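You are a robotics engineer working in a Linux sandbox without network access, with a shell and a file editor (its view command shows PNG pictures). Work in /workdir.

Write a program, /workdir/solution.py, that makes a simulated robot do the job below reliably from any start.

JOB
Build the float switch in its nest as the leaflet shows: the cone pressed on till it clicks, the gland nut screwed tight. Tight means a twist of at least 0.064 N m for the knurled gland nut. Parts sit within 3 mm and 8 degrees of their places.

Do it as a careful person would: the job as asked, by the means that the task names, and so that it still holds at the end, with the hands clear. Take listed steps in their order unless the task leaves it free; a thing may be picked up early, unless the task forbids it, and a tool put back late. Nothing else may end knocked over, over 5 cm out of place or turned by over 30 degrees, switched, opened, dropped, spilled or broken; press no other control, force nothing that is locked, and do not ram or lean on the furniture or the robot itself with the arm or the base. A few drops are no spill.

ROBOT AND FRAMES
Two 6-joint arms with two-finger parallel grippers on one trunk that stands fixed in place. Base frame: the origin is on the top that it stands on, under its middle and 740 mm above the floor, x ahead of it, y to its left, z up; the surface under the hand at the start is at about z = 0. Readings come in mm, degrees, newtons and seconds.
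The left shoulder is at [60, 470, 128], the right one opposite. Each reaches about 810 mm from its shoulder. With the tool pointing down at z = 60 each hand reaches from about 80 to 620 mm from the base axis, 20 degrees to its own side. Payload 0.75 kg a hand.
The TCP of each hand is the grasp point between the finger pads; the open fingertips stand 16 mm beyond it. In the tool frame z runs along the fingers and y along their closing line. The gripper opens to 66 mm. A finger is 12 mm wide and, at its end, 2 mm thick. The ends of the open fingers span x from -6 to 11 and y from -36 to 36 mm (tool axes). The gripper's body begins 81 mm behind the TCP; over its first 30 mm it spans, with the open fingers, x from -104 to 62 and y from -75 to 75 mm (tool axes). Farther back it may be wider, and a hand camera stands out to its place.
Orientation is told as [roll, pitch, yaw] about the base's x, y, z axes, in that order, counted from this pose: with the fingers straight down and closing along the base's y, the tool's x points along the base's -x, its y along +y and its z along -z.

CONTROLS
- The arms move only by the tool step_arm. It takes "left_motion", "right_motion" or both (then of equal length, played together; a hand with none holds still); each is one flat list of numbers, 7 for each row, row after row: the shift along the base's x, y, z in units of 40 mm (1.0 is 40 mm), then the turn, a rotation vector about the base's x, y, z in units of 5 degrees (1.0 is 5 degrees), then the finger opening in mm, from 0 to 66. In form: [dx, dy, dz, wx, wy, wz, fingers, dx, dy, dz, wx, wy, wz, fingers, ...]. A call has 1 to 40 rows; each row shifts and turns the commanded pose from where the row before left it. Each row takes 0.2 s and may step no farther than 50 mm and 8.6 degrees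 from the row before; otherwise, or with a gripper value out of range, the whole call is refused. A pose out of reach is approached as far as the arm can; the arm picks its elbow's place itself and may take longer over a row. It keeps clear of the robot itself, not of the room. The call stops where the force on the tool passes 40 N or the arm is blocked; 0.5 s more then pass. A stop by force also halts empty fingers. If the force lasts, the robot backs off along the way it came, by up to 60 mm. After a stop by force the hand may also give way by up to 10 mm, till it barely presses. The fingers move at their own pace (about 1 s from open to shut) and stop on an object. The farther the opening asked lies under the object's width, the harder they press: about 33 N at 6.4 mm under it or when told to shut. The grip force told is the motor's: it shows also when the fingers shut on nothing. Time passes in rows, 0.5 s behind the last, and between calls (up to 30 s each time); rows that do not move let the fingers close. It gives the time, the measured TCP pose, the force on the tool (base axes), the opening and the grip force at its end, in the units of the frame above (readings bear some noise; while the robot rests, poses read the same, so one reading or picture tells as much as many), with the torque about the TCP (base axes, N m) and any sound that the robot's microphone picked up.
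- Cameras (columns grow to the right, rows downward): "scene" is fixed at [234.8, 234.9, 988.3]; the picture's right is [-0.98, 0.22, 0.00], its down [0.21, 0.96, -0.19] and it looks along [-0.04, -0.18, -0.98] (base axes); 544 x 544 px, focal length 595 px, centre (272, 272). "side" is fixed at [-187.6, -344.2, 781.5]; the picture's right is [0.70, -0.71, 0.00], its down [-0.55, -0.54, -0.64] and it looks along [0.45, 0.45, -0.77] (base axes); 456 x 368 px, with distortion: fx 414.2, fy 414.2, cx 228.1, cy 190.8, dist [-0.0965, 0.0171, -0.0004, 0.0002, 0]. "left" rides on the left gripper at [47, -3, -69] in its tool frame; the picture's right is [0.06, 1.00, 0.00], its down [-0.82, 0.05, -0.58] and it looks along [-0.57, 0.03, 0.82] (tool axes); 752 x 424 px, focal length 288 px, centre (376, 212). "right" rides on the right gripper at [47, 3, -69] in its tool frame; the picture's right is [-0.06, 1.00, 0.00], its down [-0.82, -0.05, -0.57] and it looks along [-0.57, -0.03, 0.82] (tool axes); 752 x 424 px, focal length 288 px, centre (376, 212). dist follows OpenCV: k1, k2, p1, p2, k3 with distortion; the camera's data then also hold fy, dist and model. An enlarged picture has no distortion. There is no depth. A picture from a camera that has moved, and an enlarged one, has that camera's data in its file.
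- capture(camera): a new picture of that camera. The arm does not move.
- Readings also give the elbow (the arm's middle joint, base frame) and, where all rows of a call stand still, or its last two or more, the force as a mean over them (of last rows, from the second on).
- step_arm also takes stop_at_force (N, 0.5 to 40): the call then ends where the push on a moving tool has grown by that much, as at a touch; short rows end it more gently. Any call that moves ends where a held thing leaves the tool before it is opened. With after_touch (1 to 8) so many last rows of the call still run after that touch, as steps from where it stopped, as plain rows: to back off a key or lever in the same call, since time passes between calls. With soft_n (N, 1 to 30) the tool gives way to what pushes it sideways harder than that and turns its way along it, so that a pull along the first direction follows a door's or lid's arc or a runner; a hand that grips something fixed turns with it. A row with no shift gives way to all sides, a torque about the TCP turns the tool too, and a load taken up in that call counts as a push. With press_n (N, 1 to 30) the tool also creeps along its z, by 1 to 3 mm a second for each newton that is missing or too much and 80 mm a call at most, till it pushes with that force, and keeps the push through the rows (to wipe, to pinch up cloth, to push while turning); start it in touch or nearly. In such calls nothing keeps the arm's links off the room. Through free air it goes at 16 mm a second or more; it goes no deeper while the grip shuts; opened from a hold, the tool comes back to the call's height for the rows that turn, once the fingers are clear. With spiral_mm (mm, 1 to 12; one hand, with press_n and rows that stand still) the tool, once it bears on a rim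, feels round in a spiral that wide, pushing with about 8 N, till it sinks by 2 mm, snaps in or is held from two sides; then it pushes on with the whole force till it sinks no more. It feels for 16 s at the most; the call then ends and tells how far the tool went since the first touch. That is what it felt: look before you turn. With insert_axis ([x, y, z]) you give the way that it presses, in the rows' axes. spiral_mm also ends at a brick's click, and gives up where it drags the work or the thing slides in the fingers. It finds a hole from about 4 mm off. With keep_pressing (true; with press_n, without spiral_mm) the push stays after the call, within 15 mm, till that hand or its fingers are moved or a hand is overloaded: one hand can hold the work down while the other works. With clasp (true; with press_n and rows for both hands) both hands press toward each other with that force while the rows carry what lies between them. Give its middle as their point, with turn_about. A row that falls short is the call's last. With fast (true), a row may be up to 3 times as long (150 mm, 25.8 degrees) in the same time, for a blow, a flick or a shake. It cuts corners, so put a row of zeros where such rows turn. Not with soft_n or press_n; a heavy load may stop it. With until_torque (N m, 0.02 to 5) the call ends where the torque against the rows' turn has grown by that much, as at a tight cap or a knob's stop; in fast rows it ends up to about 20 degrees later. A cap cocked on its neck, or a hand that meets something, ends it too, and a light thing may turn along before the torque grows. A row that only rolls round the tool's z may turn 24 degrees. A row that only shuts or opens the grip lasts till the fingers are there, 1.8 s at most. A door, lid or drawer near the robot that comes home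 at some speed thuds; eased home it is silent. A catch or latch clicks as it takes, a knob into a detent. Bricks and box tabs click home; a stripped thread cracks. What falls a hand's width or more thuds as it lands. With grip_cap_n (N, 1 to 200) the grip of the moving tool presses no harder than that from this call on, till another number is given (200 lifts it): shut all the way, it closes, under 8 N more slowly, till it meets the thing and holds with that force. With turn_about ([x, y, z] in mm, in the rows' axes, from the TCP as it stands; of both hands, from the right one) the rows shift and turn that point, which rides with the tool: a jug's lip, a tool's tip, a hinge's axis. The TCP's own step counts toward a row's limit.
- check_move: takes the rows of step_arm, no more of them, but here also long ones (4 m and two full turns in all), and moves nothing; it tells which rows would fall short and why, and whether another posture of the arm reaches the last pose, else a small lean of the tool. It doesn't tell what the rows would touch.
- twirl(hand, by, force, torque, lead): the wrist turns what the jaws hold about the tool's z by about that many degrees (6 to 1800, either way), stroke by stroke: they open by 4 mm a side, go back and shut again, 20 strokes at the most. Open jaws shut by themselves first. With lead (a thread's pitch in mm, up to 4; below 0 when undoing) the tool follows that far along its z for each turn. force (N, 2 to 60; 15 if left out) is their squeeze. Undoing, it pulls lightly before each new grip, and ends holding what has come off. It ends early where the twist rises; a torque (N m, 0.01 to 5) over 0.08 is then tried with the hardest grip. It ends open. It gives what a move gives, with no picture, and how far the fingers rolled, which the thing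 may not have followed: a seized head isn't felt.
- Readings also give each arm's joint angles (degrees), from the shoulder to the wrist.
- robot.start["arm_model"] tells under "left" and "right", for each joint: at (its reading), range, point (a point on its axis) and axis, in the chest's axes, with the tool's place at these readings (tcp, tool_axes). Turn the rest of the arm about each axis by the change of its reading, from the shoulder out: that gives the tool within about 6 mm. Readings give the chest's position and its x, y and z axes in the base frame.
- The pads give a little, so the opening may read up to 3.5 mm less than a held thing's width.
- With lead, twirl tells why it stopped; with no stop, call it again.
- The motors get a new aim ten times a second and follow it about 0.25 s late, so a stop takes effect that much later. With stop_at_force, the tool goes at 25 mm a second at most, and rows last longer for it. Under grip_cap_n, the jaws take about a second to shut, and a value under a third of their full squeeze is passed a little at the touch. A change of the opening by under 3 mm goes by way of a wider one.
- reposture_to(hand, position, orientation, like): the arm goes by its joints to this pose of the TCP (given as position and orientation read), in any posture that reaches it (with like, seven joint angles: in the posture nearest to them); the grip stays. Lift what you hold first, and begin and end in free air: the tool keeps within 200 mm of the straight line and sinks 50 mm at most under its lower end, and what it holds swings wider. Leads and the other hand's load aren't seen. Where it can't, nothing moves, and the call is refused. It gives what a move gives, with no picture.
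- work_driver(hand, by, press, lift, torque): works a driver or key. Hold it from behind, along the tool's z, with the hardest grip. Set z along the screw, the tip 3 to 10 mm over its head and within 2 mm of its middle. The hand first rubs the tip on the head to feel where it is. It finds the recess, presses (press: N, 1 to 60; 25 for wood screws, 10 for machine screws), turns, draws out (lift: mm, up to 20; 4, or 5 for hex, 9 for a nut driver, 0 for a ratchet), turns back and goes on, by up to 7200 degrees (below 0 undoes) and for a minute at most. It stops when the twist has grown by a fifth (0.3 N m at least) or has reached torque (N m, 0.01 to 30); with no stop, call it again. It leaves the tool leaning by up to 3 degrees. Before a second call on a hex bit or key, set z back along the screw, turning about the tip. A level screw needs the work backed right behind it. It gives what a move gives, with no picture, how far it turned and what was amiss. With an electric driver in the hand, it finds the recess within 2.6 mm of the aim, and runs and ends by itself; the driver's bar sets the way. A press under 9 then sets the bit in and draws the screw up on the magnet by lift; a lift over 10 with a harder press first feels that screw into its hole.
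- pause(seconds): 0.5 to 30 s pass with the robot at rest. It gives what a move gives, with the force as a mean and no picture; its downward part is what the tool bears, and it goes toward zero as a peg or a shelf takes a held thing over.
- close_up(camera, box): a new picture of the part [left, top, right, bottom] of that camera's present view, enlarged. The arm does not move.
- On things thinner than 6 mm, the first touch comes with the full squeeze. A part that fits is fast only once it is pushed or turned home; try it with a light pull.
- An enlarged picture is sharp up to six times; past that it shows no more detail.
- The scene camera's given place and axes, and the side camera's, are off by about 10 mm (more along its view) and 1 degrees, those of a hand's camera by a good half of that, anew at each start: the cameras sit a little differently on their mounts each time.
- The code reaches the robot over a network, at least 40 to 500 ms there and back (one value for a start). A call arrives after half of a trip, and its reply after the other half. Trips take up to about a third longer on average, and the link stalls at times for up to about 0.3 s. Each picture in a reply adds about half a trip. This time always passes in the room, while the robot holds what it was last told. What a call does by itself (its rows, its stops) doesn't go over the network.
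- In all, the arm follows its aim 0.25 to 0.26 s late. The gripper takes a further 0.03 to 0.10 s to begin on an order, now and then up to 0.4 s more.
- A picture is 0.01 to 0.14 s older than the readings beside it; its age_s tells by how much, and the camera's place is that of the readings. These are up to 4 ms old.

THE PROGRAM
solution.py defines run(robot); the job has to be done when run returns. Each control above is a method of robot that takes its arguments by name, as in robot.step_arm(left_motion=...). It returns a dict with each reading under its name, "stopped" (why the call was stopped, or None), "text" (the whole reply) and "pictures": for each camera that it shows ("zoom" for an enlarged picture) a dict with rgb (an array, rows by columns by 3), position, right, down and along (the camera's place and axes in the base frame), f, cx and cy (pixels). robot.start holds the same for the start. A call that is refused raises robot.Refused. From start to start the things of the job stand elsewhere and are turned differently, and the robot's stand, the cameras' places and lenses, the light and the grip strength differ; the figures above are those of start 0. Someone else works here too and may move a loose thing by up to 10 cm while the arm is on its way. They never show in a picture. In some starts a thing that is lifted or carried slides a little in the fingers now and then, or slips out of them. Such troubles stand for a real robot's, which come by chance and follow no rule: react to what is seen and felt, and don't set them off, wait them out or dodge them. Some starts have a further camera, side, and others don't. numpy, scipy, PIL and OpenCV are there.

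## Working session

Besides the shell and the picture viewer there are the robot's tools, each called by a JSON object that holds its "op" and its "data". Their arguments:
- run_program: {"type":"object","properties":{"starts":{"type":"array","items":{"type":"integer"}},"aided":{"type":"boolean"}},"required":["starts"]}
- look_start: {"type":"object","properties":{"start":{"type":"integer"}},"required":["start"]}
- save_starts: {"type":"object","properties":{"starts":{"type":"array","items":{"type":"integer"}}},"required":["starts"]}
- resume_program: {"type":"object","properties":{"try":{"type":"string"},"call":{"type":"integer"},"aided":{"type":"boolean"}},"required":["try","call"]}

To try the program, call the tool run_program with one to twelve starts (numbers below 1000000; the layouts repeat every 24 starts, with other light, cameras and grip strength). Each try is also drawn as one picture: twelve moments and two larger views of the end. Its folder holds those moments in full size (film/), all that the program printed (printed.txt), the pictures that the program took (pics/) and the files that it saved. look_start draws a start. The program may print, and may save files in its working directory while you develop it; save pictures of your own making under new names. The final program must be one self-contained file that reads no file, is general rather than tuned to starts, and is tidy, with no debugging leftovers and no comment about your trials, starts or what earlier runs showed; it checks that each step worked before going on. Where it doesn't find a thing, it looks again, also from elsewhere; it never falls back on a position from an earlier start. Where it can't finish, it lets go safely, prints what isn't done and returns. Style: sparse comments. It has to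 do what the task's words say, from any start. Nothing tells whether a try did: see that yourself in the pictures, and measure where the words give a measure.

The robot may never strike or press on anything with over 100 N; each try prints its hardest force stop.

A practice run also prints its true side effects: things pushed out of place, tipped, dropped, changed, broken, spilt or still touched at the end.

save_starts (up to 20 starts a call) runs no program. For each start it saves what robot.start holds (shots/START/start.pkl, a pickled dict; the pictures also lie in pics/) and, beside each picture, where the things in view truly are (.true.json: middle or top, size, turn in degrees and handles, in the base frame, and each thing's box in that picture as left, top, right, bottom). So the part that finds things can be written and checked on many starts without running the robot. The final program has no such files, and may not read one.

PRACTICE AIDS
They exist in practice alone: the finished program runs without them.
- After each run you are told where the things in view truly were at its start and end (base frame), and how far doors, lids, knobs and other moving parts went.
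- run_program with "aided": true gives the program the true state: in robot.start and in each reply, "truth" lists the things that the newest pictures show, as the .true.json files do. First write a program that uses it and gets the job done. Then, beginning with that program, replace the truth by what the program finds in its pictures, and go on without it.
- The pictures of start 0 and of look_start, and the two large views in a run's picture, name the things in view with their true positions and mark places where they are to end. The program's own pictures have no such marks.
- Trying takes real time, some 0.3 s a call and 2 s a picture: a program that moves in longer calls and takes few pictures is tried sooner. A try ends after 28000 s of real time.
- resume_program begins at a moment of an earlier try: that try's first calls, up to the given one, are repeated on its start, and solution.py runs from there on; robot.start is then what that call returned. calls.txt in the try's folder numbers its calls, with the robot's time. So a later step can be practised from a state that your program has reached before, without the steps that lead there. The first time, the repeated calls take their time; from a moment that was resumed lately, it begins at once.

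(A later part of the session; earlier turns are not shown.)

```bash
cd /workdir; ls -la dev; wc -l dev/[a-h]_*.py; ls runs
```

```text
total 119868
drwxr-xr-x 2 agent agent     4096 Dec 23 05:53 .
drwxr-xr-x 7 agent agent     4096 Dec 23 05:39 ..
-rw-r--r-- 1 agent agent     7832 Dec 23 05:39 a_geom.py
-rw-r--r-- 1 agent agent     3074 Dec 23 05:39 b_models.py
-rw-r--r-- 1 agent agent      211 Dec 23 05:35 build.py
-rw-r--r-- 1 agent agent    13062 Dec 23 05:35 c_fit.py
-rw-r--r-- 1 agent agent     9114 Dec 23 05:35 d_room.py
-rw-r--r-- 1 agent agent     1201 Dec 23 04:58 e1.py
-rw-r--r-- 1 agent agent     1315 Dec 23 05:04 e2.py
-rw-r--r-- 1 agent agent     1310 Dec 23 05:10 e3.py
-rw-r--r-- 1 agent agent      940 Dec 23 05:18 e4.py
-rw-r--r-- 1 agent agent      503 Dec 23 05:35 e5.py
-rw-r--r-- 1 agent agent     1183 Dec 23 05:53 e6.py
-rw-r--r-- 1 agent agent     4845 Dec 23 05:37 e_arm.py
-rw-r--r-- 1 agent agent     4179 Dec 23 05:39 f_calibrate.py
-rw-r--r-- 1 agent agent 26799670 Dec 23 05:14 fits23.pkl
-rw-r--r-- 1 agent agent    11340 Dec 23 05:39 g_bench.py
-rw-r--r-- 1 agent agent    11322 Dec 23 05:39 h_job.py
-rw-r--r-- 1 agent agent     1163 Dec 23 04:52 kin.py
-rw-r--r-- 1 agent agent      666 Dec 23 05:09 lib.py
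-rw-r--r-- 1 agent agent 42124976 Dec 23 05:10 log_nest23.pkl
-rw-r--r-- 1 agent agent 53587495 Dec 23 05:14 log_parts23.pkl
-rw-r--r-- 1 agent agent    14100 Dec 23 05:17 obs23.pkl
-rw-r--r-- 1 agent agent      862 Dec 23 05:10 t1.py
-rw-r--r-- 1 agent agent      977 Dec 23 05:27 t10.py
-rw-r--r-- 1 agent agent     2218 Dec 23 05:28 t11.py
-rw-r--r-- 1 agent agent      716 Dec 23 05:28 t12.py
-rw-r--r-- 1 agent agent     2151 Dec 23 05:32 t13.py
-rw-r--r-- 1 agent agent      301 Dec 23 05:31 t14.py
-rw-r--r-- 1 agent agent     1681 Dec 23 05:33 t15.py
-rw-r--r-- 1 agent agent     1753 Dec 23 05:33 t16.py
-rw-r--r-- 1 agent agent     1275 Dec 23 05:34 t17.py
-rw-r--r-- 1 agent agent      785 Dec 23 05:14 t2.py
-rw-r--r-- 1 agent agent     3840 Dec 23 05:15 t3.py
-rw-r--r-- 1 agent agent     2591 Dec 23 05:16 t4.py
-rw-r--r-- 1 agent agent     1305 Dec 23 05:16 t5.py
-rw-r--r-- 1 agent agent     1262 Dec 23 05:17 t6.py
-rw-r--r-- 1 agent agent     1753 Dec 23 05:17 t7.py
-rw-r--r-- 1 agent agent     1249 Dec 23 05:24 t8.py
-rw-r--r-- 1 agent agent      594 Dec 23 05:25 t9.py
-rw-r--r-- 1 agent agent     1329 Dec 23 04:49 u.py
-rw-r--r-- 1 agent agent      492 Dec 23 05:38 vs.py
-rw-r--r-- 1 agent agent     1741 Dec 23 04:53 x_base.py
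-rw-r--r-- 1 agent agent     2153 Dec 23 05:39 z_debug.py
  209 dev/a_geom.py
   49 dev/b_models.py
  255 dev/c_fit.py
  166 dev/d_room.py
  106 dev/e_arm.py
   80 dev/f_calibrate.py
  215 dev/g_bench.py
  234 dev/h_job.py
 1314 total
002_start1
003_start7
005_start0
006_start0
007_start23
008_start23
009_start23
010_start23
011_start23
011_start7
012_start0
012_start11
012_start18
012_start20
012_start4
012_start5
013_start11
014_start23
015_start23
```

```bash
cd /workdir; cat dev/a_geom.py dev/b_models.py
```

```text
"""Builds the float switch: cup, ball guide, ball, switch carrier, gasket, cone, gland nut."""
import math
from collections import namedtuple

import cv2
import numpy as np
from scipy import ndimage
from scipy.spatial import ConvexHull
from scipy.spatial.transform import Rotation

UP = np.array([0.0, 0.0, 1.0])
DOWN = np.diag([-1.0, 1.0, -1.0])
DEG = math.pi / 180


class Failed(Exception):
    pass


# ---------------------------------------------------------------- geometry

def turn(v):
    return cv2.Rodrigues(np.asarray(v, float))[0]


def unturn(R):
    return Rotation.from_matrix(R).as_rotvec()


def unit(v):
    return v / np.maximum(np.linalg.norm(v, axis=-1, keepdims=True), 1e-12)


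def norm(v):
    return float(np.linalg.norm(v))


def wrap(a, period=2 * math.pi):
    return (a + period / 2) % period - period / 2


def swing(a, b):
    """The shortest rotation that takes direction a to direction b."""
    axis = np.cross(a, b)
    return turn(unit(axis) * math.atan2(norm(axis), a @ b))


def tilt_of(R):
    return math.acos(min(1.0, max(-1.0, R[2, 2])))


class Pose:
    def __init__(self, p=(0, 0, 0), R=None):
        self.p = np.array(p, float)
        self.R = np.eye(3) if R is None else np.array(R, float)

    def __matmul__(self, other):
        return Pose(self.R @ other.p + self.p, self.R @ other.R)

    def __call__(self, points):
        return np.asarray(points, float) @ self.R.T + self.p

    def inv(self):
        return Pose(-self.R.T @ self.p, self.R.T)

    def shifted(self, d):
        return Pose(self.p + d, self.R)

    def moved(self, d):
        return Pose(self.p + d[:3], turn(d[3:]) @ self.R)

    def to(self, other):
        return np.r_[other.p - self.p, unturn(other.R @ self.R.T)]

    @property
    def yaw(self):
        return math.atan2(self.R[1, 0], self.R[0, 0])


def upright(p, yaw=0.0):
    return Pose(p, turn(UP * yaw))


def pointing_down(p, yaw, lean=0.0):
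    return Pose(p, turn(UP * yaw) @ DOWN @ turn((0, lean, 0)))


class Lathe:
    """A solid of revolution. Its closed profile (r, z) runs anticlockwise; smooth corners show only in outline."""

    def __init__(self, colour, profile, smooth=()):
        self.colour = colour
        self.a = np.array(profile, float)
        self.b = np.roll(self.a, -1, 0)
        self.normal = unit((self.b - self.a)[:, ::-1] * [1, -1])
        self.corner = unit(self.normal + np.roll(self.normal, 1, 0))
        self.smooth = smooth

    def edges(self, eye, step):
        """Points, tangents and outward normals of the creases and of the outline seen from eye."""
        out = []

        def add(rz, phi, n, tangent=None):
            c, s, o = np.cos(phi), np.sin(phi), np.ones_like(phi)
            t = [-s, c, 0 * o] if tangent is None else [tangent[0] * c, tangent[0] * s, tangent[1] * o]
            out.append(np.column_stack([rz[0] * c, rz[0] * s, rz[1] * o, *t, n[0] * c, n[0] * s, n[1] * o]))

        for i in np.flatnonzero(self.a[:, 0]):
            count = max(12, int(2 * math.pi * self.a[i, 0] / step))
            phi = np.arange(count) * 2 * math.pi / count
            if i in self.smooth:
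                sight = np.column_stack([eye[0] * np.cos(phi) + eye[1] * np.sin(phi), eye[2] + 0 * phi]) - self.a[i]
                phi = phi[(sight @ self.normal[i]) * (sight @ self.normal[i - 1]) < 0]
            add(self.a[i], phi, self.corner[i])
        far, bearing = max(math.hypot(eye[0], eye[1]), 1e-6), math.atan2(eye[1], eye[0])
        for a, b, n in zip(self.a, self.b, self.normal):
            if n[0] < 0.05:
                continue
            cos = (n @ a - n[1] * eye[2]) / (n[0] * far)
            if abs(cos) < 1:
                count = max(1, int(norm(b - a) / step))
                rz = (a + np.outer((np.arange(count) + 0.5) / count, b - a)).T
                for side in (-1, 1):
                    add(rz, np.full(count, bearing + side * math.acos(cos)), n, unit(b - a))
        return np.vstack(out)

    def depth(self, eye, rays):
        """How far each ray runs until it meets the solid."""
        best = np.full(len(rays), np.inf)
        dz, dd, od = rays[:, 2], (rays[:, :2] ** 2).sum(1), rays[:, :2] @ eye[:2]
        oo = eye[:2] @ eye[:2]
        with np.errstate(all="ignore"):
            for (r0, z0), (r1, z1) in zip(self.a, self.b):
                if z0 == z1:
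                    t = (z0 - eye[2]) / dz
                    rr = oo + 2 * od * t + dd * t * t
                    hit = (rr >= min(r0, r1) ** 2) & (rr <= max(r0, r1) ** 2)
                    best = np.where(hit & (t > 0) & (t < best), t, best)
                elif r0 or r1:
                    k = (r1 - r0) / (z1 - z0)
                    r = r0 + k * (eye[2] - z0)
                    qa, qb = dd - (k * dz) ** 2, od - r * k * dz
                    root = np.sqrt(qb * qb - qa * (oo - r * r))
                    for t in ((-qb - root) / qa, (-qb + root) / qa):
                        z = eye[2] + t * dz
                        hit = (z >= min(z0, z1)) & (z <= max(z0, z1))
                        best = np.where(hit & (t > 0) & (t < best), t, best)
        return best


class Sphere:
    def __init__(self, colour, radius, height):
        self.colour, self.radius, self.middle = colour, radius, UP * height

    def edges(self, eye, step):
        d = eye - self.middle
        k = self.radius / norm(d)
        phi = np.arange(0, 2 * math.pi, step / self.radius)
        R = swing(UP, unit(d))
        n = np.column_stack([np.cos(phi), np.sin(phi), 0 * phi]) * math.sqrt(1 - k * k) + UP * k
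        t = np.column_stack([-np.sin(phi), np.cos(phi), 0 * phi])
        return np.hstack([self.middle + n @ R.T * self.radius, t @ R.T, n @ R.T])

    def depth(self, eye, rays):
        along = rays @ (self.middle - eye)
        inside = along ** 2 - norm(self.middle - eye) ** 2 + self.radius ** 2
        return np.where(inside > 0, along - np.sqrt(np.abs(inside)), np.inf)


class Block:
    """The convex hull of some corners; lines names the corner pairs that show as edges."""

    def __init__(self, colour, corners, lines=()):
        self.colour, self.corners, self.lines = colour, np.array(corners, float), lines
        self.planes = np.unique(ConvexHull(self.corners).equations.round(6), axis=0)

    def edges(self, eye, step):
        out = [np.zeros((0, 9))]
        for i, j in self.lines:
            a, b = self.corners[i], self.corners[j]
            count = max(2, int(norm(b - a) / step))
            faces = np.abs(self.planes @ np.r_[(a + b) / 2, 1]) < 1e-3
            rest = np.r_[unit(b - a), unit(self.planes[faces, :3].sum(0))]
            out.append(np.hstack([a + np.outer((np.arange(count) + 0.5) / count, b - a), np.tile(rest, (count, 1))]))
        return np.vstack(out)

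    def depth(self, eye, rays):
        slope = rays @ self.planes[:, :3].T
        t = -(self.planes @ np.r_[eye, 1]) / np.where(np.abs(slope) < 1e-9, 1e-9, slope)
        enter = np.where(slope < -1e-9, t, -np.inf).max(1)
        leave = np.where(slope >= -1e-9, t, np.inf).min(1)
        return np.where((enter < leave) & (enter > 0), enter, np.inf)


def box(colour, x, y, z0, z1, lines=None):
    corners = [(sx * x, sy * y, z) for z in (z0, z1) for sx, sy in ((-1, -1), (1, -1), (1, 1), (-1, 1))]
    every = [(i, (i + 1) % 4) for i in range(4)] + [(i + 4, (i + 1) % 4 + 4) for i in range(4)]
    return Block(colour, corners, every + [(i, i + 4) for i in range(4)] if lines is None else lines)


def depth_of(things, eye, rays):
    """Distance along each ray to the nearest of things, a list of (solids, pose)."""
    best = np.full(len(rays), np.inf)
    for solids, pose in things:
        local_eye, local_rays = pose.inv()(eye), rays @ pose.R
        for solid in solids:
            best = np.minimum(best, solid.depth(local_eye, local_rays))
    return best


# ---------------------------------------------------------------- the things (mm, z = 0 at their foot)

SHAPES = {
    "nest": [box("grey", 55, 50, 0, 8), Lathe("grey", [(37, 8), (37, 19.3), (27.1, 19.3), (25.6, 17.8), (25.6, 8)])],
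    "cup": [Lathe("orange", [(0, 0), (23.5, 0), (25, 1.5), (25, 14.5), (28, 14.5), (29.5, 16), (29.5, 34.2),
                             (26.3, 34.2), (26.3, 49), (25.3, 50), (23, 50), (23, 16), (14.3, 16), (14.3, 4), (0, 4)])],
    "guide": [Lathe("white", [(10.5, 0), (13, 0), (14, 0.8), (14, 49.2), (13, 50), (10.5, 50)])],
    "ball": [Sphere("steel", 7.4, 13.5)],  # the part of it that doesn't mirror the mat
    "carrier": [Lathe("blue", [(14.3, 0), (19, 0), (19, 10.2), (0, 10.2), (0, 7), (14.3, 7)]),
                box("black", 13.8, 5.45, 10.2, 24.1)],
    "gasket": [Lathe("black", [(27.2, 0), (30, 0), (30, 8), (27.2, 8)])],
    "cone": [Lathe("orange", [(27, 0), (30, 0), (30, 26), (12.5, 49.4), (7.7, 49.4), (7.7, 59.3), (0, 59.3), (0, 45),
                              (27, 25)])],
    "nut": [Lathe("black", [(8, 0), (12.2, 0), (12.2, 14.2), (11, 16.5), (9.5, 19.5), (6, 22), (0, 22), (0, 12), (8, 12)],
                  smooth=(2, 3, 4, 5))],
    "rest": [box("tan", 22, 22, 0, 12)],
    "mast": [Lathe("grey", [(0, 0), (49.5, 0), (49.5, 40), (44, 46), (0, 46)], smooth=(2, 3))],
}

# tips: the fingertips' height when they grip it; seat, mouth: its foot's height when home, and where it begins to enter
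Part = namedtuple("Part", "title radius height tips width opening onto seat mouth")
PARTS = {
    "cup": Part("float cup", 29.5, 50, 38, 52.6, 66, "nest", 8, 19.3),
    "guide": Part("ball guide", 14, 50, 40, 28, 42, "cup", 12, 24),
    "ball": Part("steel ball", 10, 20, 5, 20, 36, "guide", 12, 62),
    "carrier": Part("microswitch carrier", 19, 28, 4, 38, 52, "guide", 55, 62),
    "gasket": Part("gasket", 30, 8, 2, 60, 66, "cup", 42.2, 58),
    "cone": Part("cone", 30, 60, 51, 15.4, 30, "cup", 50, 58),
    "nut": Part("gland nut", 12.5, 22, 4, 24.4, 38, "cone", 100, 109.3),
}

# How things look from afar, in the order of the search: colour, level, inner and outer radius
BLOBS = {"nest": ("grey", 8, 0, 52), "cup": ("orange", 28, 0, 29), "cone": ("orange", 25, 0, 29),
         "carrier": ("blue", 8, 0, 19), "guide": ("white", 35, 0, 13), "rest": ("tan", 10, 0, 20),
         "nut": ("dark", 10, 0, 11), "gasket": ("dark", 4, 26.5, 30.5), "ball": ("steel", 12, 0, 7)}


def fingers(gap):
    """The two fingers in the tool frame, and the blocks that carry them."""
    solids = []
    for side in (-1, 1):
        corners = [(7.65, 0, 16), (-2.45, 0, 16), (7.65, 1.3, 16), (-2.45, 1.3, 16),
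                   (16.4, 4.4, -29), (-18.4, 4.4, -29), (16.4, 21.95, -29), (-18.4, 21.95, -29)]
        root = [(x, y, z) for x, z in ((12, -26), (19, -40), (19, -60), (-20, -29), (-32, -66)) for y in (6, 50)]
        for points, lines in ((corners, ((0, 1), (1, 5), (2, 6))), (root, ())):
            solids.append(Block("black", (np.array(points) + [0, gap / 2, 0]) * [1, side, 1], lines))
    return solids
```

```bash
cd /workdir; cat dev/c_fit.py
```

```text
# ---------------------------------------------------------------- pictures

def ramp(x, low, high):
    return np.clip((x - low) / (high - low), 0, 1)


class View:
    """A picture with its camera. Colours are scaled so that the bench mat looks the same in any light."""
    MAT = np.array([62.0, 118.0, 86.0])

    def __init__(self, picture, camera=None, gain=None):
        self.camera = camera or self.told_camera(picture)
        self.f = float(picture["f"])
        self.centre = np.array([picture["cx"], picture["cy"]], float) - 0.5
        raw = np.asarray(picture["rgb"], np.float32)
        self.size = np.array(raw.shape[1::-1])
        self.gain = self.mat_gain(raw) if gain is None else gain
        self.image = cv2.GaussianBlur(raw, (0, 0), 0.7) * self.gain.astype(np.float32)

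    @staticmethod
    def told_camera(picture):
        u, _, v = np.linalg.svd(np.column_stack([picture[k] for k in ("right", "down", "along")]))
        return Pose(picture["position"], u @ v)

    @classmethod
    def mat_gain(cls, raw):
        small = cv2.blur(raw, (5, 5))[::4, ::4].reshape(-1, 3)
        green = small[(small[:, 1] > 1.3 * small[:, 0]) & (small[:, 1] > 1.08 * small[:, 2]) & (small[:, 1] > 25)]
        return cls.MAT / np.median(green, 0) if len(green) > 200 else np.ones(3)

    def project(self, points):
        local = self.camera.inv()(points)
        return self.centre + self.f * local[..., :2] / np.maximum(local[..., 2:], 1e-3)

    def rays(self, uv):
        xy = (np.asarray(uv, float) - self.centre) / self.f
        return unit(np.concatenate([xy, np.ones_like(xy[..., :1])], -1)) @ self.camera.R.T

    def on_level(self, uv, z):
        rays = self.rays(uv)
        return self.camera.p + rays * (z - self.camera.p[2]) / rays[..., 2:]

    def within(self, uv, margin=0):
        return ((uv >= margin) & (uv <= self.size - 1 - margin)).all(-1)

    def scale(self, point):
        """Pixels per mm at a point."""
        return self.f / max(self.camera.inv()(point)[2], 1.0)

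    def sample(self, uv, image=None):
        uv = uv.astype(np.float32)
        return cv2.remap(self.image if image is None else image, uv[..., 0], uv[..., 1], cv2.INTER_LINEAR,
                         borderMode=cv2.BORDER_REPLICATE)


def likeness(colour, rgb):
    """How well (0 to 1) colours fit a colour's name."""
    r, g, b = rgb[..., 0] + 4, rgb[..., 1] + 4, rgb[..., 2] + 4
    if colour == "orange":
        return ramp(r / g, 1.1, 1.35) * ramp(r / b, 1.5, 2.2)
    if colour == "blue":
        return ramp(b / r, 1.5, 2.0) * ramp(b / g, 1.2, 1.5)
    if colour == "tan":
        return ramp(r / b, 1.3, 1.55) * ramp(r / g, 1.35, 1.22) * ramp(r / g, 0.95, 1.05)
    if colour == "dark":
        return ramp(g - r, 42, 15) * ramp(g, 105, 75) * ramp(b / r, 2.0, 1.6) * ramp(r / b, 1.9, 1.45)
    mat = ramp(g / r, 1.25, 1.55) * ramp(g / b, 1.05, 1.2)
    if colour == "mat":
        return mat
    plain = (1 - mat) * ramp(r / b, 1.9, 1.45) * ramp(b / r, 2.0, 1.55)
    if colour == "black":
        return ramp(g, 85, 55) * np.maximum(plain, ramp(g, 45, 30) * ramp(r / b, 1.9, 1.45) * ramp(b / r, 2.0, 1.55))
    if colour == "white":
        return plain * ramp(g, 90, 150)
    return plain


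class Fit:
    def __init__(self, pose, support=0.0, count=0, information=None):
        self.pose, self.support, self.count, self.information = pose, support, count, information


def visible_edges(view, solids, pose, hiders, spacing):
    """Edge points in view: place, pixel, pixel normal, colour, and whether the thing lies on either side."""
    eye = pose.inv()(view.camera.p)
    step = spacing / view.scale(pose.p)
    parts = [solid.edges(eye, step) for solid in solids]
    colours = np.concatenate([[solid.colour] * len(part) for solid, part in zip(solids, parts)])
    edges = np.vstack(parts)
    points = pose(edges[:, :3])
    uv = view.project(points)
    along = view.project(points + 0.1 * edges[:, 3:6] @ pose.R.T) - uv
    lifted = points + 0.15 * edges[:, 6:] @ pose.R.T - view.camera.p
    far = np.linalg.norm(lifted, axis=1)
    keep = view.within(uv, 3) & (np.linalg.norm(along, axis=1) > 0.02 * view.scale(pose.p))
    keep[keep] = depth_of([(solids, pose), *hiders], view.camera.p, unit(lifted[keep])) > far[keep] - 0.1
    points, uv, colours, far = points[keep], uv[keep], colours[keep], far[keep]
    normal = unit(along[keep][:, ::-1] * [1, -1])
    own, free = [], np.ones(len(uv), bool)
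    for side in (-2.0, 2.0):
        rays = view.rays(uv + side * normal)
        own.append(np.isfinite(depth_of([(solids, pose)], view.camera.p, rays)))
        free &= depth_of(hiders, view.camera.p, rays) > far - 1
    return points[free], uv[free], normal[free], colours[free], np.column_stack(own)[free]


def edge_candidates(view, uv, normal, colours, own, reach, best=4):
    """For each edge point the offsets and weights of the likeliest picture edges along its normal."""
    offsets = np.arange(-reach - 3, reach + 4, dtype=float)
    tangent = normal[:, ::-1] * [1, -1]
    line = uv[:, None] + offsets[:, None] * normal[:, None]
    profile = sum(view.sample(line + k * tangent[:, None]) for k in (-2.4, -0.8, 0.8, 2.4)) / 4
    slope = np.linalg.norm(profile[:, 2:] - profile[:, :-2], axis=2)
    left, mid, right = slope[:, 1:-3], slope[:, 2:-2], slope[:, 3:-1]
    weight = mid ** 2 / (mid ** 2 + 12.0 ** 2) * ((mid >= left) & (mid > right)) * view.within(line[:, 3:-3], 1)
    sides = profile[:, :-6], profile[:, 6:]
    for colour in set(colours):
        rows = colours == colour
        like = [likeness(colour, side[rows]) for side in sides]
        mat = [likeness("mat", side[rows]) for side in sides]
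        factor = 0.1 + 0.9 * np.maximum(*like)
        for k in (0, 1):
            factor = factor * np.where(own[rows, k, None], 1 - 0.8 * mat[k], 1 - 0.5 * like[k])
        weight[rows] *= factor
    place = offsets[3:-3] + np.clip((left - right) / (2 * np.minimum(left + right - 2 * mid, -1e-6)), -0.5, 0.5)
    order = np.argsort(-weight, axis=1)[:, :best]
    return np.take_along_axis(place, order, 1), np.take_along_axis(weight, order, 1)


def pixel_jacobian(view, points, normal, origin):
    local = view.camera.inv()(points)
    push = np.column_stack([normal, -(normal * local[:, :2]).sum(1) / local[:, 2]]) * view.f / local[:, 2:]
    push = push @ view.camera.R.T
    return np.hstack([push, np.cross(points - origin, push)])


def fit(view, solids, guess, spread, hiders=(), tries=40):
    """Fits a shape to the edges in a picture. spread is the guess's doubt: 3 shifts (mm), 3 turns (rad)."""
    spread = np.array(spread, float)
    prior = np.diag(1 / spread ** 2)
    pose, result = guess, Fit(guess)
    random = np.random.default_rng(0)
    for stage in range(4):
        points, uv, normal, colours, own = visible_edges(view, solids, pose, hiders, 5.0)
        if len(uv) < 12:
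            return Fit(guess)
        J = pixel_jacobian(view, points, normal, pose.p)
        doubt = np.percentile(np.linalg.norm(J * spread, axis=1), 80)
        reach = int(np.clip(2.2 * doubt, 5, 70)) if stage == 0 else (8, 4, 4)[stage - 1]
        place, weight = edge_candidates(view, uv, normal, colours, own, reach, 6 if stage == 0 else 3)
        back = pose.to(guess)
        steps = np.zeros((tries if stage == 0 else 1, 6))
        steps[1:] = random.normal(size=(len(steps) - 1, 6)) * spread
        outer = (J[:, :, None] * J[:, None]).reshape(-1, 36)
        for width in np.geomspace(max(reach / 5, 1.2), 1.5 if stage == 0 else 0.8, 10 if stage == 0 else 5):
            miss = place - (steps @ J.T)[:, :, None]
            w = weight * np.exp(-0.5 * (miss / width) ** 2)
            w /= w.sum(2, keepdims=True) + 0.1
            information = (w.sum(2) @ outer).reshape(-1, 6, 6) / (3 * width) ** 2
            pull = (w * place).sum(2) @ J / (3 * width) ** 2 + prior @ back
            steps = np.linalg.solve(information + prior, pull[..., None])[..., 0]
        miss = place - (steps @ J.T)[:, :, None]
        match = (weight * np.exp(-0.5 * (miss / 1.3) ** 2)).max(2)
        k = np.argmax(match.sum(1) - (((steps - back) / spread) ** 2).sum(1))
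        pose = pose.moved(steps[k])
        result = Fit(pose, float(match[k].mean()), len(uv), information[k])
    return result


def locate(view, solids, guess, reach, hiders=()):
    """Slides a shape's coloured silhouette up to reach mm across the picture; gives the best pose and its score."""
    edges = np.vstack([solid.edges(guess.inv()(view.camera.p), 4.0)[:, :3] for solid in solids])
    outline = view.project(guess(edges))
    low, high = outline.min(0), outline.max(0)
    cell = max((high - low).max() / 60, 0.7)
    scale = view.scale(guess.p) / cell
    band, shift = max(2, int(4 * scale)), int(math.ceil(reach * scale))
    pad = band + shift + 1
    u, v = (low[k] + cell * np.arange(-pad, (high - low)[k] / cell + pad) for k in (0, 1))
    grid = np.stack(np.meshgrid(u, v), -1)
    rgb = view.sample(grid, cv2.blur(view.image, (int(cell) | 1,) * 2))
    seen = view.within(grid)
    if hiders:
        seen &= (depth_of(hiders, view.camera.p, view.rays(grid).reshape(-1, 3)) > norm(guess.p - view.camera.p)
                 ).reshape(seen.shape)
    inner = grid[shift:len(v) - shift, shift:len(u) - shift]
    rays = view.rays(inner).reshape(-1, 3)
    depths = np.array([depth_of([([solid], guess)], view.camera.p, rays).reshape(inner.shape[:2]) for solid in solids])
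    body = np.isfinite(depths.min(0))
    rim = ndimage.binary_dilation(body, iterations=band) & ~body

    def total(image, mask):
        return cv2.matchTemplate((image * seen).astype(np.float32), mask.astype(np.float32), cv2.TM_CCORR)

    def area(mask):
        return np.maximum(total(1, mask), 0.4 * mask.sum() + 1e-6)

    like = [likeness(solid.colour, rgb) for solid in solids]
    inside = sum(total(image, body & (depths.argmin(0) == k)) for k, image in enumerate(like)) / area(body)
    score = inside - 0.7 * total(like[0], rim) / area(rim)
    row, column = np.unravel_index(np.argmax(score), score.shape)
    middle = guess(edges.mean(0))
    ray = view.rays(view.project(middle) + cell * np.array([column - shift, row - shift]))
    axis = guess.R[:, 2] if abs(guess.R[:, 2] @ ray) > 0.4 else UP
    spot = view.camera.p + ray * ((middle - view.camera.p) @ axis) / (ray @ axis)
    return guess.shifted(spot - middle), float(score[row, column])


def find_leaflet(view):
    """Searches, coarse to fine, for the face with paper inside its edges and mat outside."""
    evidence = (likeness("white", view.image) - likeness("mat", view.image)).astype(np.float32)
    across, up = np.linspace(-190, 190, 12), np.linspace(20, 280, 6)
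    best = np.zeros(3)
    for reach, step, span, notch, band in ((700, 28, 180, 8, 26), (32, 8, 8, 2, 12), (8, 2, 2, 0.5, 6)):
        inside = [leaflet_face(across, [band]), leaflet_face([band - 210, 210 - band], up),
                  leaflet_face(across[1::3], up[1:4])]
        outside = [leaflet_face(across, [-2 * band]), leaflet_face([-210 - band, 210 + band], up)]
        points = np.vstack(inside + outside)
        signs = np.where(np.arange(len(points)) < sum(map(len, inside)), 1.0, -1.0)
        shifts = np.arange(-reach, reach + 1, step)
        spots = np.stack(np.meshgrid(shifts, shifts, [0]), -1).reshape(-1, 3) + [*best[:2], 0]
        options = []
        for yaw in best[2] + np.arange(-span, span + notch, notch) * DEG:
            uv = view.project(spots[:, None] + upright((0, 0, 0), yaw)(points))
            scores = (view.sample(uv, evidence) * view.within(uv)) @ signs / len(signs)
            options.append((scores.max(), *spots[scores.argmax(), :2], yaw))
        score, *best = max(options)
    return upright((*best[:2], 0), best[2]), score


def blobs(view, colour, level, inner, outer, blind):
    """Spots on the bench, best first, where a disc or ring of a colour lies with mat around it."""
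    cell = 2.5 if outer < 40 else 5.0
    grid = np.stack(np.meshgrid(np.arange(-450, 750, cell), np.arange(-750, 750, cell), [level]), -1)[:, :, 0]
    uv = view.project(grid)
    blur = max(0.4 * cell * view.scale(view.on_level(view.centre, 0)), 0.3)
    rgb = view.sample(uv, cv2.GaussianBlur(view.image, (0, 0), blur))
    seen = (view.within(uv) & (view.sample(uv, blind) == 0)).astype(np.float32)
    like, mat = likeness(colour, rgb), likeness("mat", rgb)
    size = math.ceil((1.3 * outer + 14) / cell)
    r = cell * np.hypot(*np.mgrid[-size:size + 1, -size:size + 1])

    def mean(image, mask):
        mask = mask.astype(np.float32) / mask.sum()
        return cv2.filter2D(image * seen, -1, mask) / np.maximum(cv2.filter2D(seen, -1, mask), 0.6)

    score = mean(like, (r >= inner) & (r <= outer)) * (0.2 + 0.8 * mean(mat, (r > 1.3 * outer + 5) & (r <= size * cell)))
    if inner:
        score *= mean(mat, r < inner - 6)
    peaks = (score == ndimage.maximum_filter(score, int(outer / cell) * 2 + 3)) & (score > 0.12)
    order = np.argsort(-score[peaks])
    return list(zip(grid[peaks][order] * [1, 1, 0], score[peaks][order]))
```

```bash
cd /workdir; cat dev/d_room.py dev/e_arm.py
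```

```text
# ---------------------------------------------------------------- the arms' geometry and the room around them

class Linkage:
    """An arm's geometry. Its joints: bearing, rise, elbow, and the wrist's roll, pitch and roll.

    A stance is a tool pose with a level closing line: bearing and radius from the shoulder, height, roll and lean.
    """
    AXES = np.array([(0, 0, 1), (0, -1, 0), (0, 1, 0), (1, 0, 0), (0, 1, 0), (1, 0, 0)], float)
    FLANGE = np.array([(0, 0, 1), (0, 1, 0), (-1, 0, 0)], float)
    LINKS = np.array([(130, 26, 0, 32), (170, 34, 0, 32), (210, 42, 0, 32), (250, 48, 0, 34), (290, 45, 0, 42),
                      (306, 0, 0, 44), (306, 0, 50, 42), (306, 0, 100, 30), (306, 0, 140, 30), (306, 0, 180, 32),
                      (306, 0, 220, 36), (306, 0, 260, 38)], float)

    def __init__(self, model, chest):
        points = np.array(model["point"]) + chest
        self.shoulder = points[1]
        self.upper, self.fore = norm(points[3] - points[1]), norm(points[5] - points[3])
        self.hand = norm(model["tcp"] + chest - points[5])

    def chain(self, q):
        """The tool's pose, and each joint's axis and place."""
        R, p, axes, places = np.eye(3), self.shoulder, [], []
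        for angle, axis, length in zip(q, self.AXES, (0, self.upper, self.fore, 0, 0, self.hand)):
            axes.append(R @ axis)
            places.append(p)
            R = R @ turn(axis * angle)
            p = p + R[:, 0] * length
        return Pose(p, R @ self.FLANGE), np.array(axes), np.array(places)

    def bends(self, radius, height):
        """Rise and elbow angle that put the wrist at this radius and height from the shoulder."""
        u, f, d = self.upper, self.fore, np.hypot(radius, height)
        rise = np.arctan2(height, radius) + np.arccos(np.clip((u * u + d * d - f * f) / (2 * u * d), -1, 1))
        return rise, np.arccos(np.clip((d * d - u * u - f * f) / (2 * u * f), -1, 1))

    def joints(self, pose):
        x, y, z = pose.p - self.hand * pose.R[:, 2] - self.shoulder
        bearing = math.atan2(y, x)
        rise, elbow = self.bends(math.hypot(x, y), z)
        M = turn((0, rise - elbow, 0)) @ turn(-UP * bearing) @ pose.R @ self.FLANGE.T
        return np.array([bearing, rise, elbow, math.atan2(M[1, 0], -M[2, 0]), math.acos(np.clip(M[0, 0], -1, 1)),
                         math.atan2(M[0, 1], M[0, 2])])

    def stance(self, pose):
        x, y, _ = pose.p - self.shoulder
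        bearing, yaw = math.atan2(y, x), math.atan2(-pose.R[0, 1], pose.R[1, 1])
        return np.array([bearing, math.hypot(x, y), pose.p[2], wrap(yaw - bearing), math.asin(pose.R[2, 0])])

    def tools(self, stances):
        bearing, radius, z, roll, lean = stances.T
        c, s, cl, sl = np.cos(bearing + roll), np.sin(bearing + roll), np.cos(lean), np.sin(lean)
        p = np.column_stack([radius * np.cos(bearing), radius * np.sin(bearing), z]) + [*self.shoulder[:2], 0]
        return p, np.array([[-c * cl, -s, -c * sl], [-s * cl, c, -s * sl], [sl, 0 * c, -cl]]).transpose(2, 0, 1)

    def pose(self, stance):
        return Pose(*(v[0] for v in self.tools(stance[None])))

    def balls(self, stances, hand):
        """Spheres (x, y, z, radius) that cover the arm in each stance, and how far (roughly mm) it is within reach."""
        p, R = self.tools(stances)
        wrist = p - self.hand * R[:, :, 2] - self.shoulder
        radius, outward = np.hypot(*wrist[:, :2].T), unit(wrist * [1, 1, 0])
        rise, elbow = self.bends(radius, wrist[:, 2])
        along, back, fore = (np.cos(a)[:, None] * outward + np.outer(np.sin(a), UP)
                             for a in (rise, rise + math.pi / 2, rise - elbow))
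        links = self.LINKS[:, :3] @ np.stack([along, back, fore], 1) + self.shoulder
        centres = np.concatenate([links, p[:, None] + hand[:, :3] @ R.transpose(0, 2, 1)], 1)
        radii = np.tile(np.r_[self.LINKS[:, 3], hand[:, 3]], (len(p), 1))
        pitch = np.arccos(np.clip((fore * R[:, :, 2]).sum(1), -1, 1))
        leeway = [2 * (self.upper + self.fore - 5 - np.linalg.norm(wrist, axis=1)), radius - 100,
                  300 * (122 * DEG - pitch), 300 * (pitch - 20 * DEG), 300 * (168 * DEG - abs(stances[:, 3])),
                  300 * (165 * DEG - abs(stances[:, 0]))]
        return np.dstack([centres, radii]).astype(np.float32), np.min(leeway, 0)


def hand_balls(gap):
    body = [(0, 0, -100, 24), (47, 0, -72, 18), (40, 0, -100, 20), (-45, 0, -105, 24), (-85, 0, -108, 26),
            (-115, 0, -115, 30), (0, 0, -140, 42), (0, 0, -195, 48)]
    for side in (-1, 1):
        body += [(0, 30 * side, -100, 24), (0, 60 * side, -100, 22)]
        body += [(x, side * (gap / 2 + y), z, r) for x, y, z, r in
                 ((2.5, 1, 12, 4.5), (2, 3, 3, 7), (1, 7, -10, 11), (-1, 12, -28, 16), (-5, 14, -55, 22))]
    return np.array(body, float)


def leaflet_face(across, up):
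    """Points on the leaflet's printed face, counted from the middle of its bottom edge."""
    across, up = (v.ravel() for v in np.meshgrid(across, up))
    return np.column_stack([across, 0.5 * up - 96.5, np.maximum(0.866 * up, 0)])


LEAFLET = Block("white", np.vstack([leaflet_face([-210, 210], [0, 306]), [(-210, 100, 0), (210, 100, 0)],
                                    [(-210, 62, 265), (210, 62, 265)]]))
POLE = np.array([-4.0, 0, 110]), unit(np.array([-0.335, 0, 1])), 17.0


def post_distance(balls, posts):
    """From each sphere to the nearest of some upright cylinders (x, y, radius, height)."""
    if not len(posts):
        return np.full(balls.shape[:-1], np.inf)
    x, y, radius, height = np.array(posts, np.float32).T
    aside = np.hypot(balls[..., :1] - x, balls[..., 1:2] - y) - radius
    above = balls[..., 2:3] - height
    distance = np.hypot(np.maximum(aside, 0), np.maximum(above, 0)) + np.minimum(np.maximum(aside, above), 0)
    return distance.min(-1) - balls[..., 3]


class Room:
    """What one arm must keep clear of: fixed posts, loose things as posts, the leaflet, the pole and the other arm."""

    def __init__(self, linkage, hand, fixed, loose, leaflet, other):
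        self.linkage, self.hand = linkage, hand
        self.fixed, self.loose, self.leaflet, self.other = fixed, loose, leaflet, other

    def clearance(self, stances):
        """The least distance to anything in each stance. Distances to the small loose things count double."""
        balls, leeway = self.linkage.balls(np.atleast_2d(stances), self.hand)
        centres, radii = balls[..., :3], balls[..., 3]
        foot, axis, radius = POLE
        local = self.leaflet.inv()(centres)
        hand = balls[:, -len(self.hand):]
        distances = [post_distance(hand, self.fixed), 2 * post_distance(hand, self.loose),
                     np.linalg.norm(np.cross(centres - foot, axis), axis=-1) - radius - radii,
                     (local @ LEAFLET.planes[:, :3].T + LEAFLET.planes[:, 3]).max(-1) - radii]
        if len(self.other):
            squares = ((centres ** 2).sum(-1)[..., None] + (self.other[:, :3] ** 2).sum(-1)
                       - 2 * centres @ self.other[:, :3].T)
            distances.append((np.sqrt(np.abs(squares)) - self.other[:, 3]).min(-1) - radii)
        return np.minimum(np.hstack(distances).min(1), 2 * leeway)

    def route(self, start, goal, comfort):
        """Corner stances from start to goal that keep their distance, and the least clearance on the way."""
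        scale = np.array([400, 1, 1, 100, 400.0])
        share = ((np.arange(10) + 0.5) / 10)[:, None]
        random = np.random.default_rng(0)

        def judge(vias):
            corners = np.concatenate([np.tile(start, (len(vias), 1, 1)), vias, np.tile(goal, (len(vias), 1, 1))], 1)
            legs = np.diff(corners, axis=1)
            stances = corners[:, :-1, None] + share * legs[:, :, None]
            clear = self.clearance(stances.reshape(-1, 5)).reshape(stances.shape[:3])
            lack = np.maximum(1 - clear / comfort, 0)
            cost = (1 + 10 * lack ** 2).mean(2) * np.linalg.norm(legs * scale, axis=2)
            return cost.sum(1) + 100 * np.maximum(ends - clear.min((1, 2)), 0), clear.min((1, 2))

        ends = min(0.6 * comfort, *self.clearance([start, goal]))
        best = start + np.array([[1 / 3], [2 / 3]]) * (goal - start)
        cost, clear = judge(best[None])
        if clear[0] >= comfort:
            return [start, goal], clear[0]
        high = np.array([start, goal])
        high[:, 2] = max(start[2], goal[2])
        for attempt in range(3):
            for spread in (140, 140, 90, 60, 40, 25, 15):
                vias = random.normal(size=(60, 2, 5)) * (random.random((60, 2, 5)) < 0.5) * spread / scale
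                vias[:30] += best
                vias[30:] += high if spread > 100 else best
                vias[0], vias[30] = best, high
                vias[..., 2] = np.maximum(vias[..., 2], min(start[2], goal[2]))
                cost, clear = judge(vias)
                best = vias[np.argmin(cost)]
            if clear[np.argmin(cost)] > min(ends - 3, 10):
                break
        return [start, *best, goal], clear[np.argmin(cost)]


# ---------------------------------------------------------------- moving an arm

class Arm:
    """Drives one arm in true poses: its joints' zero offsets and their play are made up for."""

    def __init__(self, robot, side):
        self.robot, self.side = robot, side
        self.linkage = Linkage(robot.start["arm_model"][side], np.array(robot.start["chest position"]))
        self.offsets, self.slack = np.zeros(6), np.zeros(6)
        self.opening = 66.0
        self.held, self.hold = None, None
        self.read(robot.start)

    def read_pose(self, told):
        self.told, self.q = told, self.linkage.joints(told)

    def read(self, reply):
        R = Rotation.from_euler("xyz", reply[self.side + "_orientation"], degrees=True).as_matrix() @ DOWN
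        self.read_pose(Pose(reply[self.side + "_position"], R))
        self.gap, self.force = reply[self.side + "_finger_gap"], np.array(reply[self.side + "_force"])
        return reply

    @property
    def pose(self):
        return self.linkage.chain(self.q + self.offsets)[0]

    @property
    def stance(self):
        return self.linkage.stance(self.pose)

    def play(self, q):
        radius = self.linkage.upper * math.cos(q[1]) + self.linkage.fore * math.cos(q[1] - q[2])
        return np.array([0.12, radius / 480, 0.3, 0.06, 0.08, 0.06]) * DEG

    def rows(self, poses):
        """The rows that lead through poses, and the joints' slack after them."""
        rows, q, slack = [], self.q, self.slack
        aim = self.linkage.chain(q + slack)[0]
        for pose in poses:
            goal = self.linkage.joints(pose) - self.offsets
            goal[5] = q[5] + wrap(goal[5] - q[5])
            slack = np.where(np.abs(goal - q) > 0.02 * DEG, np.sign(goal - q) * self.play(goal), slack)
            q, last, aim = goal, aim, self.linkage.chain(goal + slack)[0]
            step = last.to(aim)
            count = math.ceil(max(norm(step[:3]) / 48, norm(step[3:]) / (8.4 * DEG), 1e-6))
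            rows += [[*step[:3] / 40 / count, *step[3:] / (5 * DEG) / count, self.opening]] * count
        return rows, slack

    def send(self, rows, **options):
        for k in range(0, len(rows), 40):
            motion = [float(v) for row in rows[k:k + 40] for v in row]
            reply = self.read(self.robot.step_arm(**{self.side + "_motion": motion}, **options))
            if reply["stopped"]:
                self.slack = np.zeros(6)
                break
        return reply

    def still(self, count):
        return [[0] * 6 + [self.opening]] * count

    def glide(self, poses, **options):
        rows, self.slack = self.rows(poses)
        return self.send(rows + self.still(1), **options)

    def straight(self, goal, pace=10.0, **options):
        """Moves in a line, by pace mm a row at most."""
        start = self.pose
        step = start.to(goal)
        count = math.ceil(max(norm(step[:3]) / pace, norm(step[3:]) / (6 * DEG), 1e-6))
        return self.glide([start.moved(step * (k + 1) / count) for k in range(count)], **options)

    def path(self, corners, goal):
        """Poses a row apart along corner stances, slow at each corner, from the present pose to goal."""
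        stances = []
        for a, b in zip(corners, corners[1:]):
            d = np.abs(b - a)
            twist = math.hypot(b[0] + b[3] - a[0] - a[3], 2 * d[4])
            span = max(math.hypot(d[0] * max(a[1], b[1]), *d[1:3]) / 34, twist / (7.5 * DEG))
            count = math.ceil(span + 2.5)
            speeds = np.minimum(np.minimum(np.arange(count), np.arange(count)[::-1]) + 0.7, 3)
            stances += list(a + np.outer(np.cumsum(speeds) / speeds.sum(), b - a))
        first, final = self.linkage.pose(corners[0]).to(self.pose), self.linkage.pose(corners[-1]).to(goal)
        shares = (np.arange(len(stances)) + 1) / len(stances)
        return [self.linkage.pose(s).moved((1 - t) * first + t * final) for s, t in zip(stances, shares)]

    def settle(self, goal, tolerance=0.5):
        """Closes in on goal. The last millimetres are made by the wrist, which has the least play."""
        for _ in range(6):
            pose = self.pose
            miss = pose.to(goal)
            aside, level = norm(miss[:2]), abs(miss[2]) < 2 * tolerance
            if aside < tolerance and level and norm(miss[3:]) < 1.2 * DEG:
                return True
            wrist = pose.p - self.linkage.hand * pose.R[:, 2]
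            R = swing(goal.R[:, 2], unit(goal.p - wrist))
            near = level and norm(unturn(R)) < 0.6 * DEG
            aim = Pose(wrist + self.linkage.hand * unit(goal.p - wrist), R @ goal.R) if near else goal
            if self.straight(aim)["stopped"]:
                break
        return False

    def set_fingers(self, opening, **options):
        self.opening = opening
        return self.send(self.still(3), **options)
```

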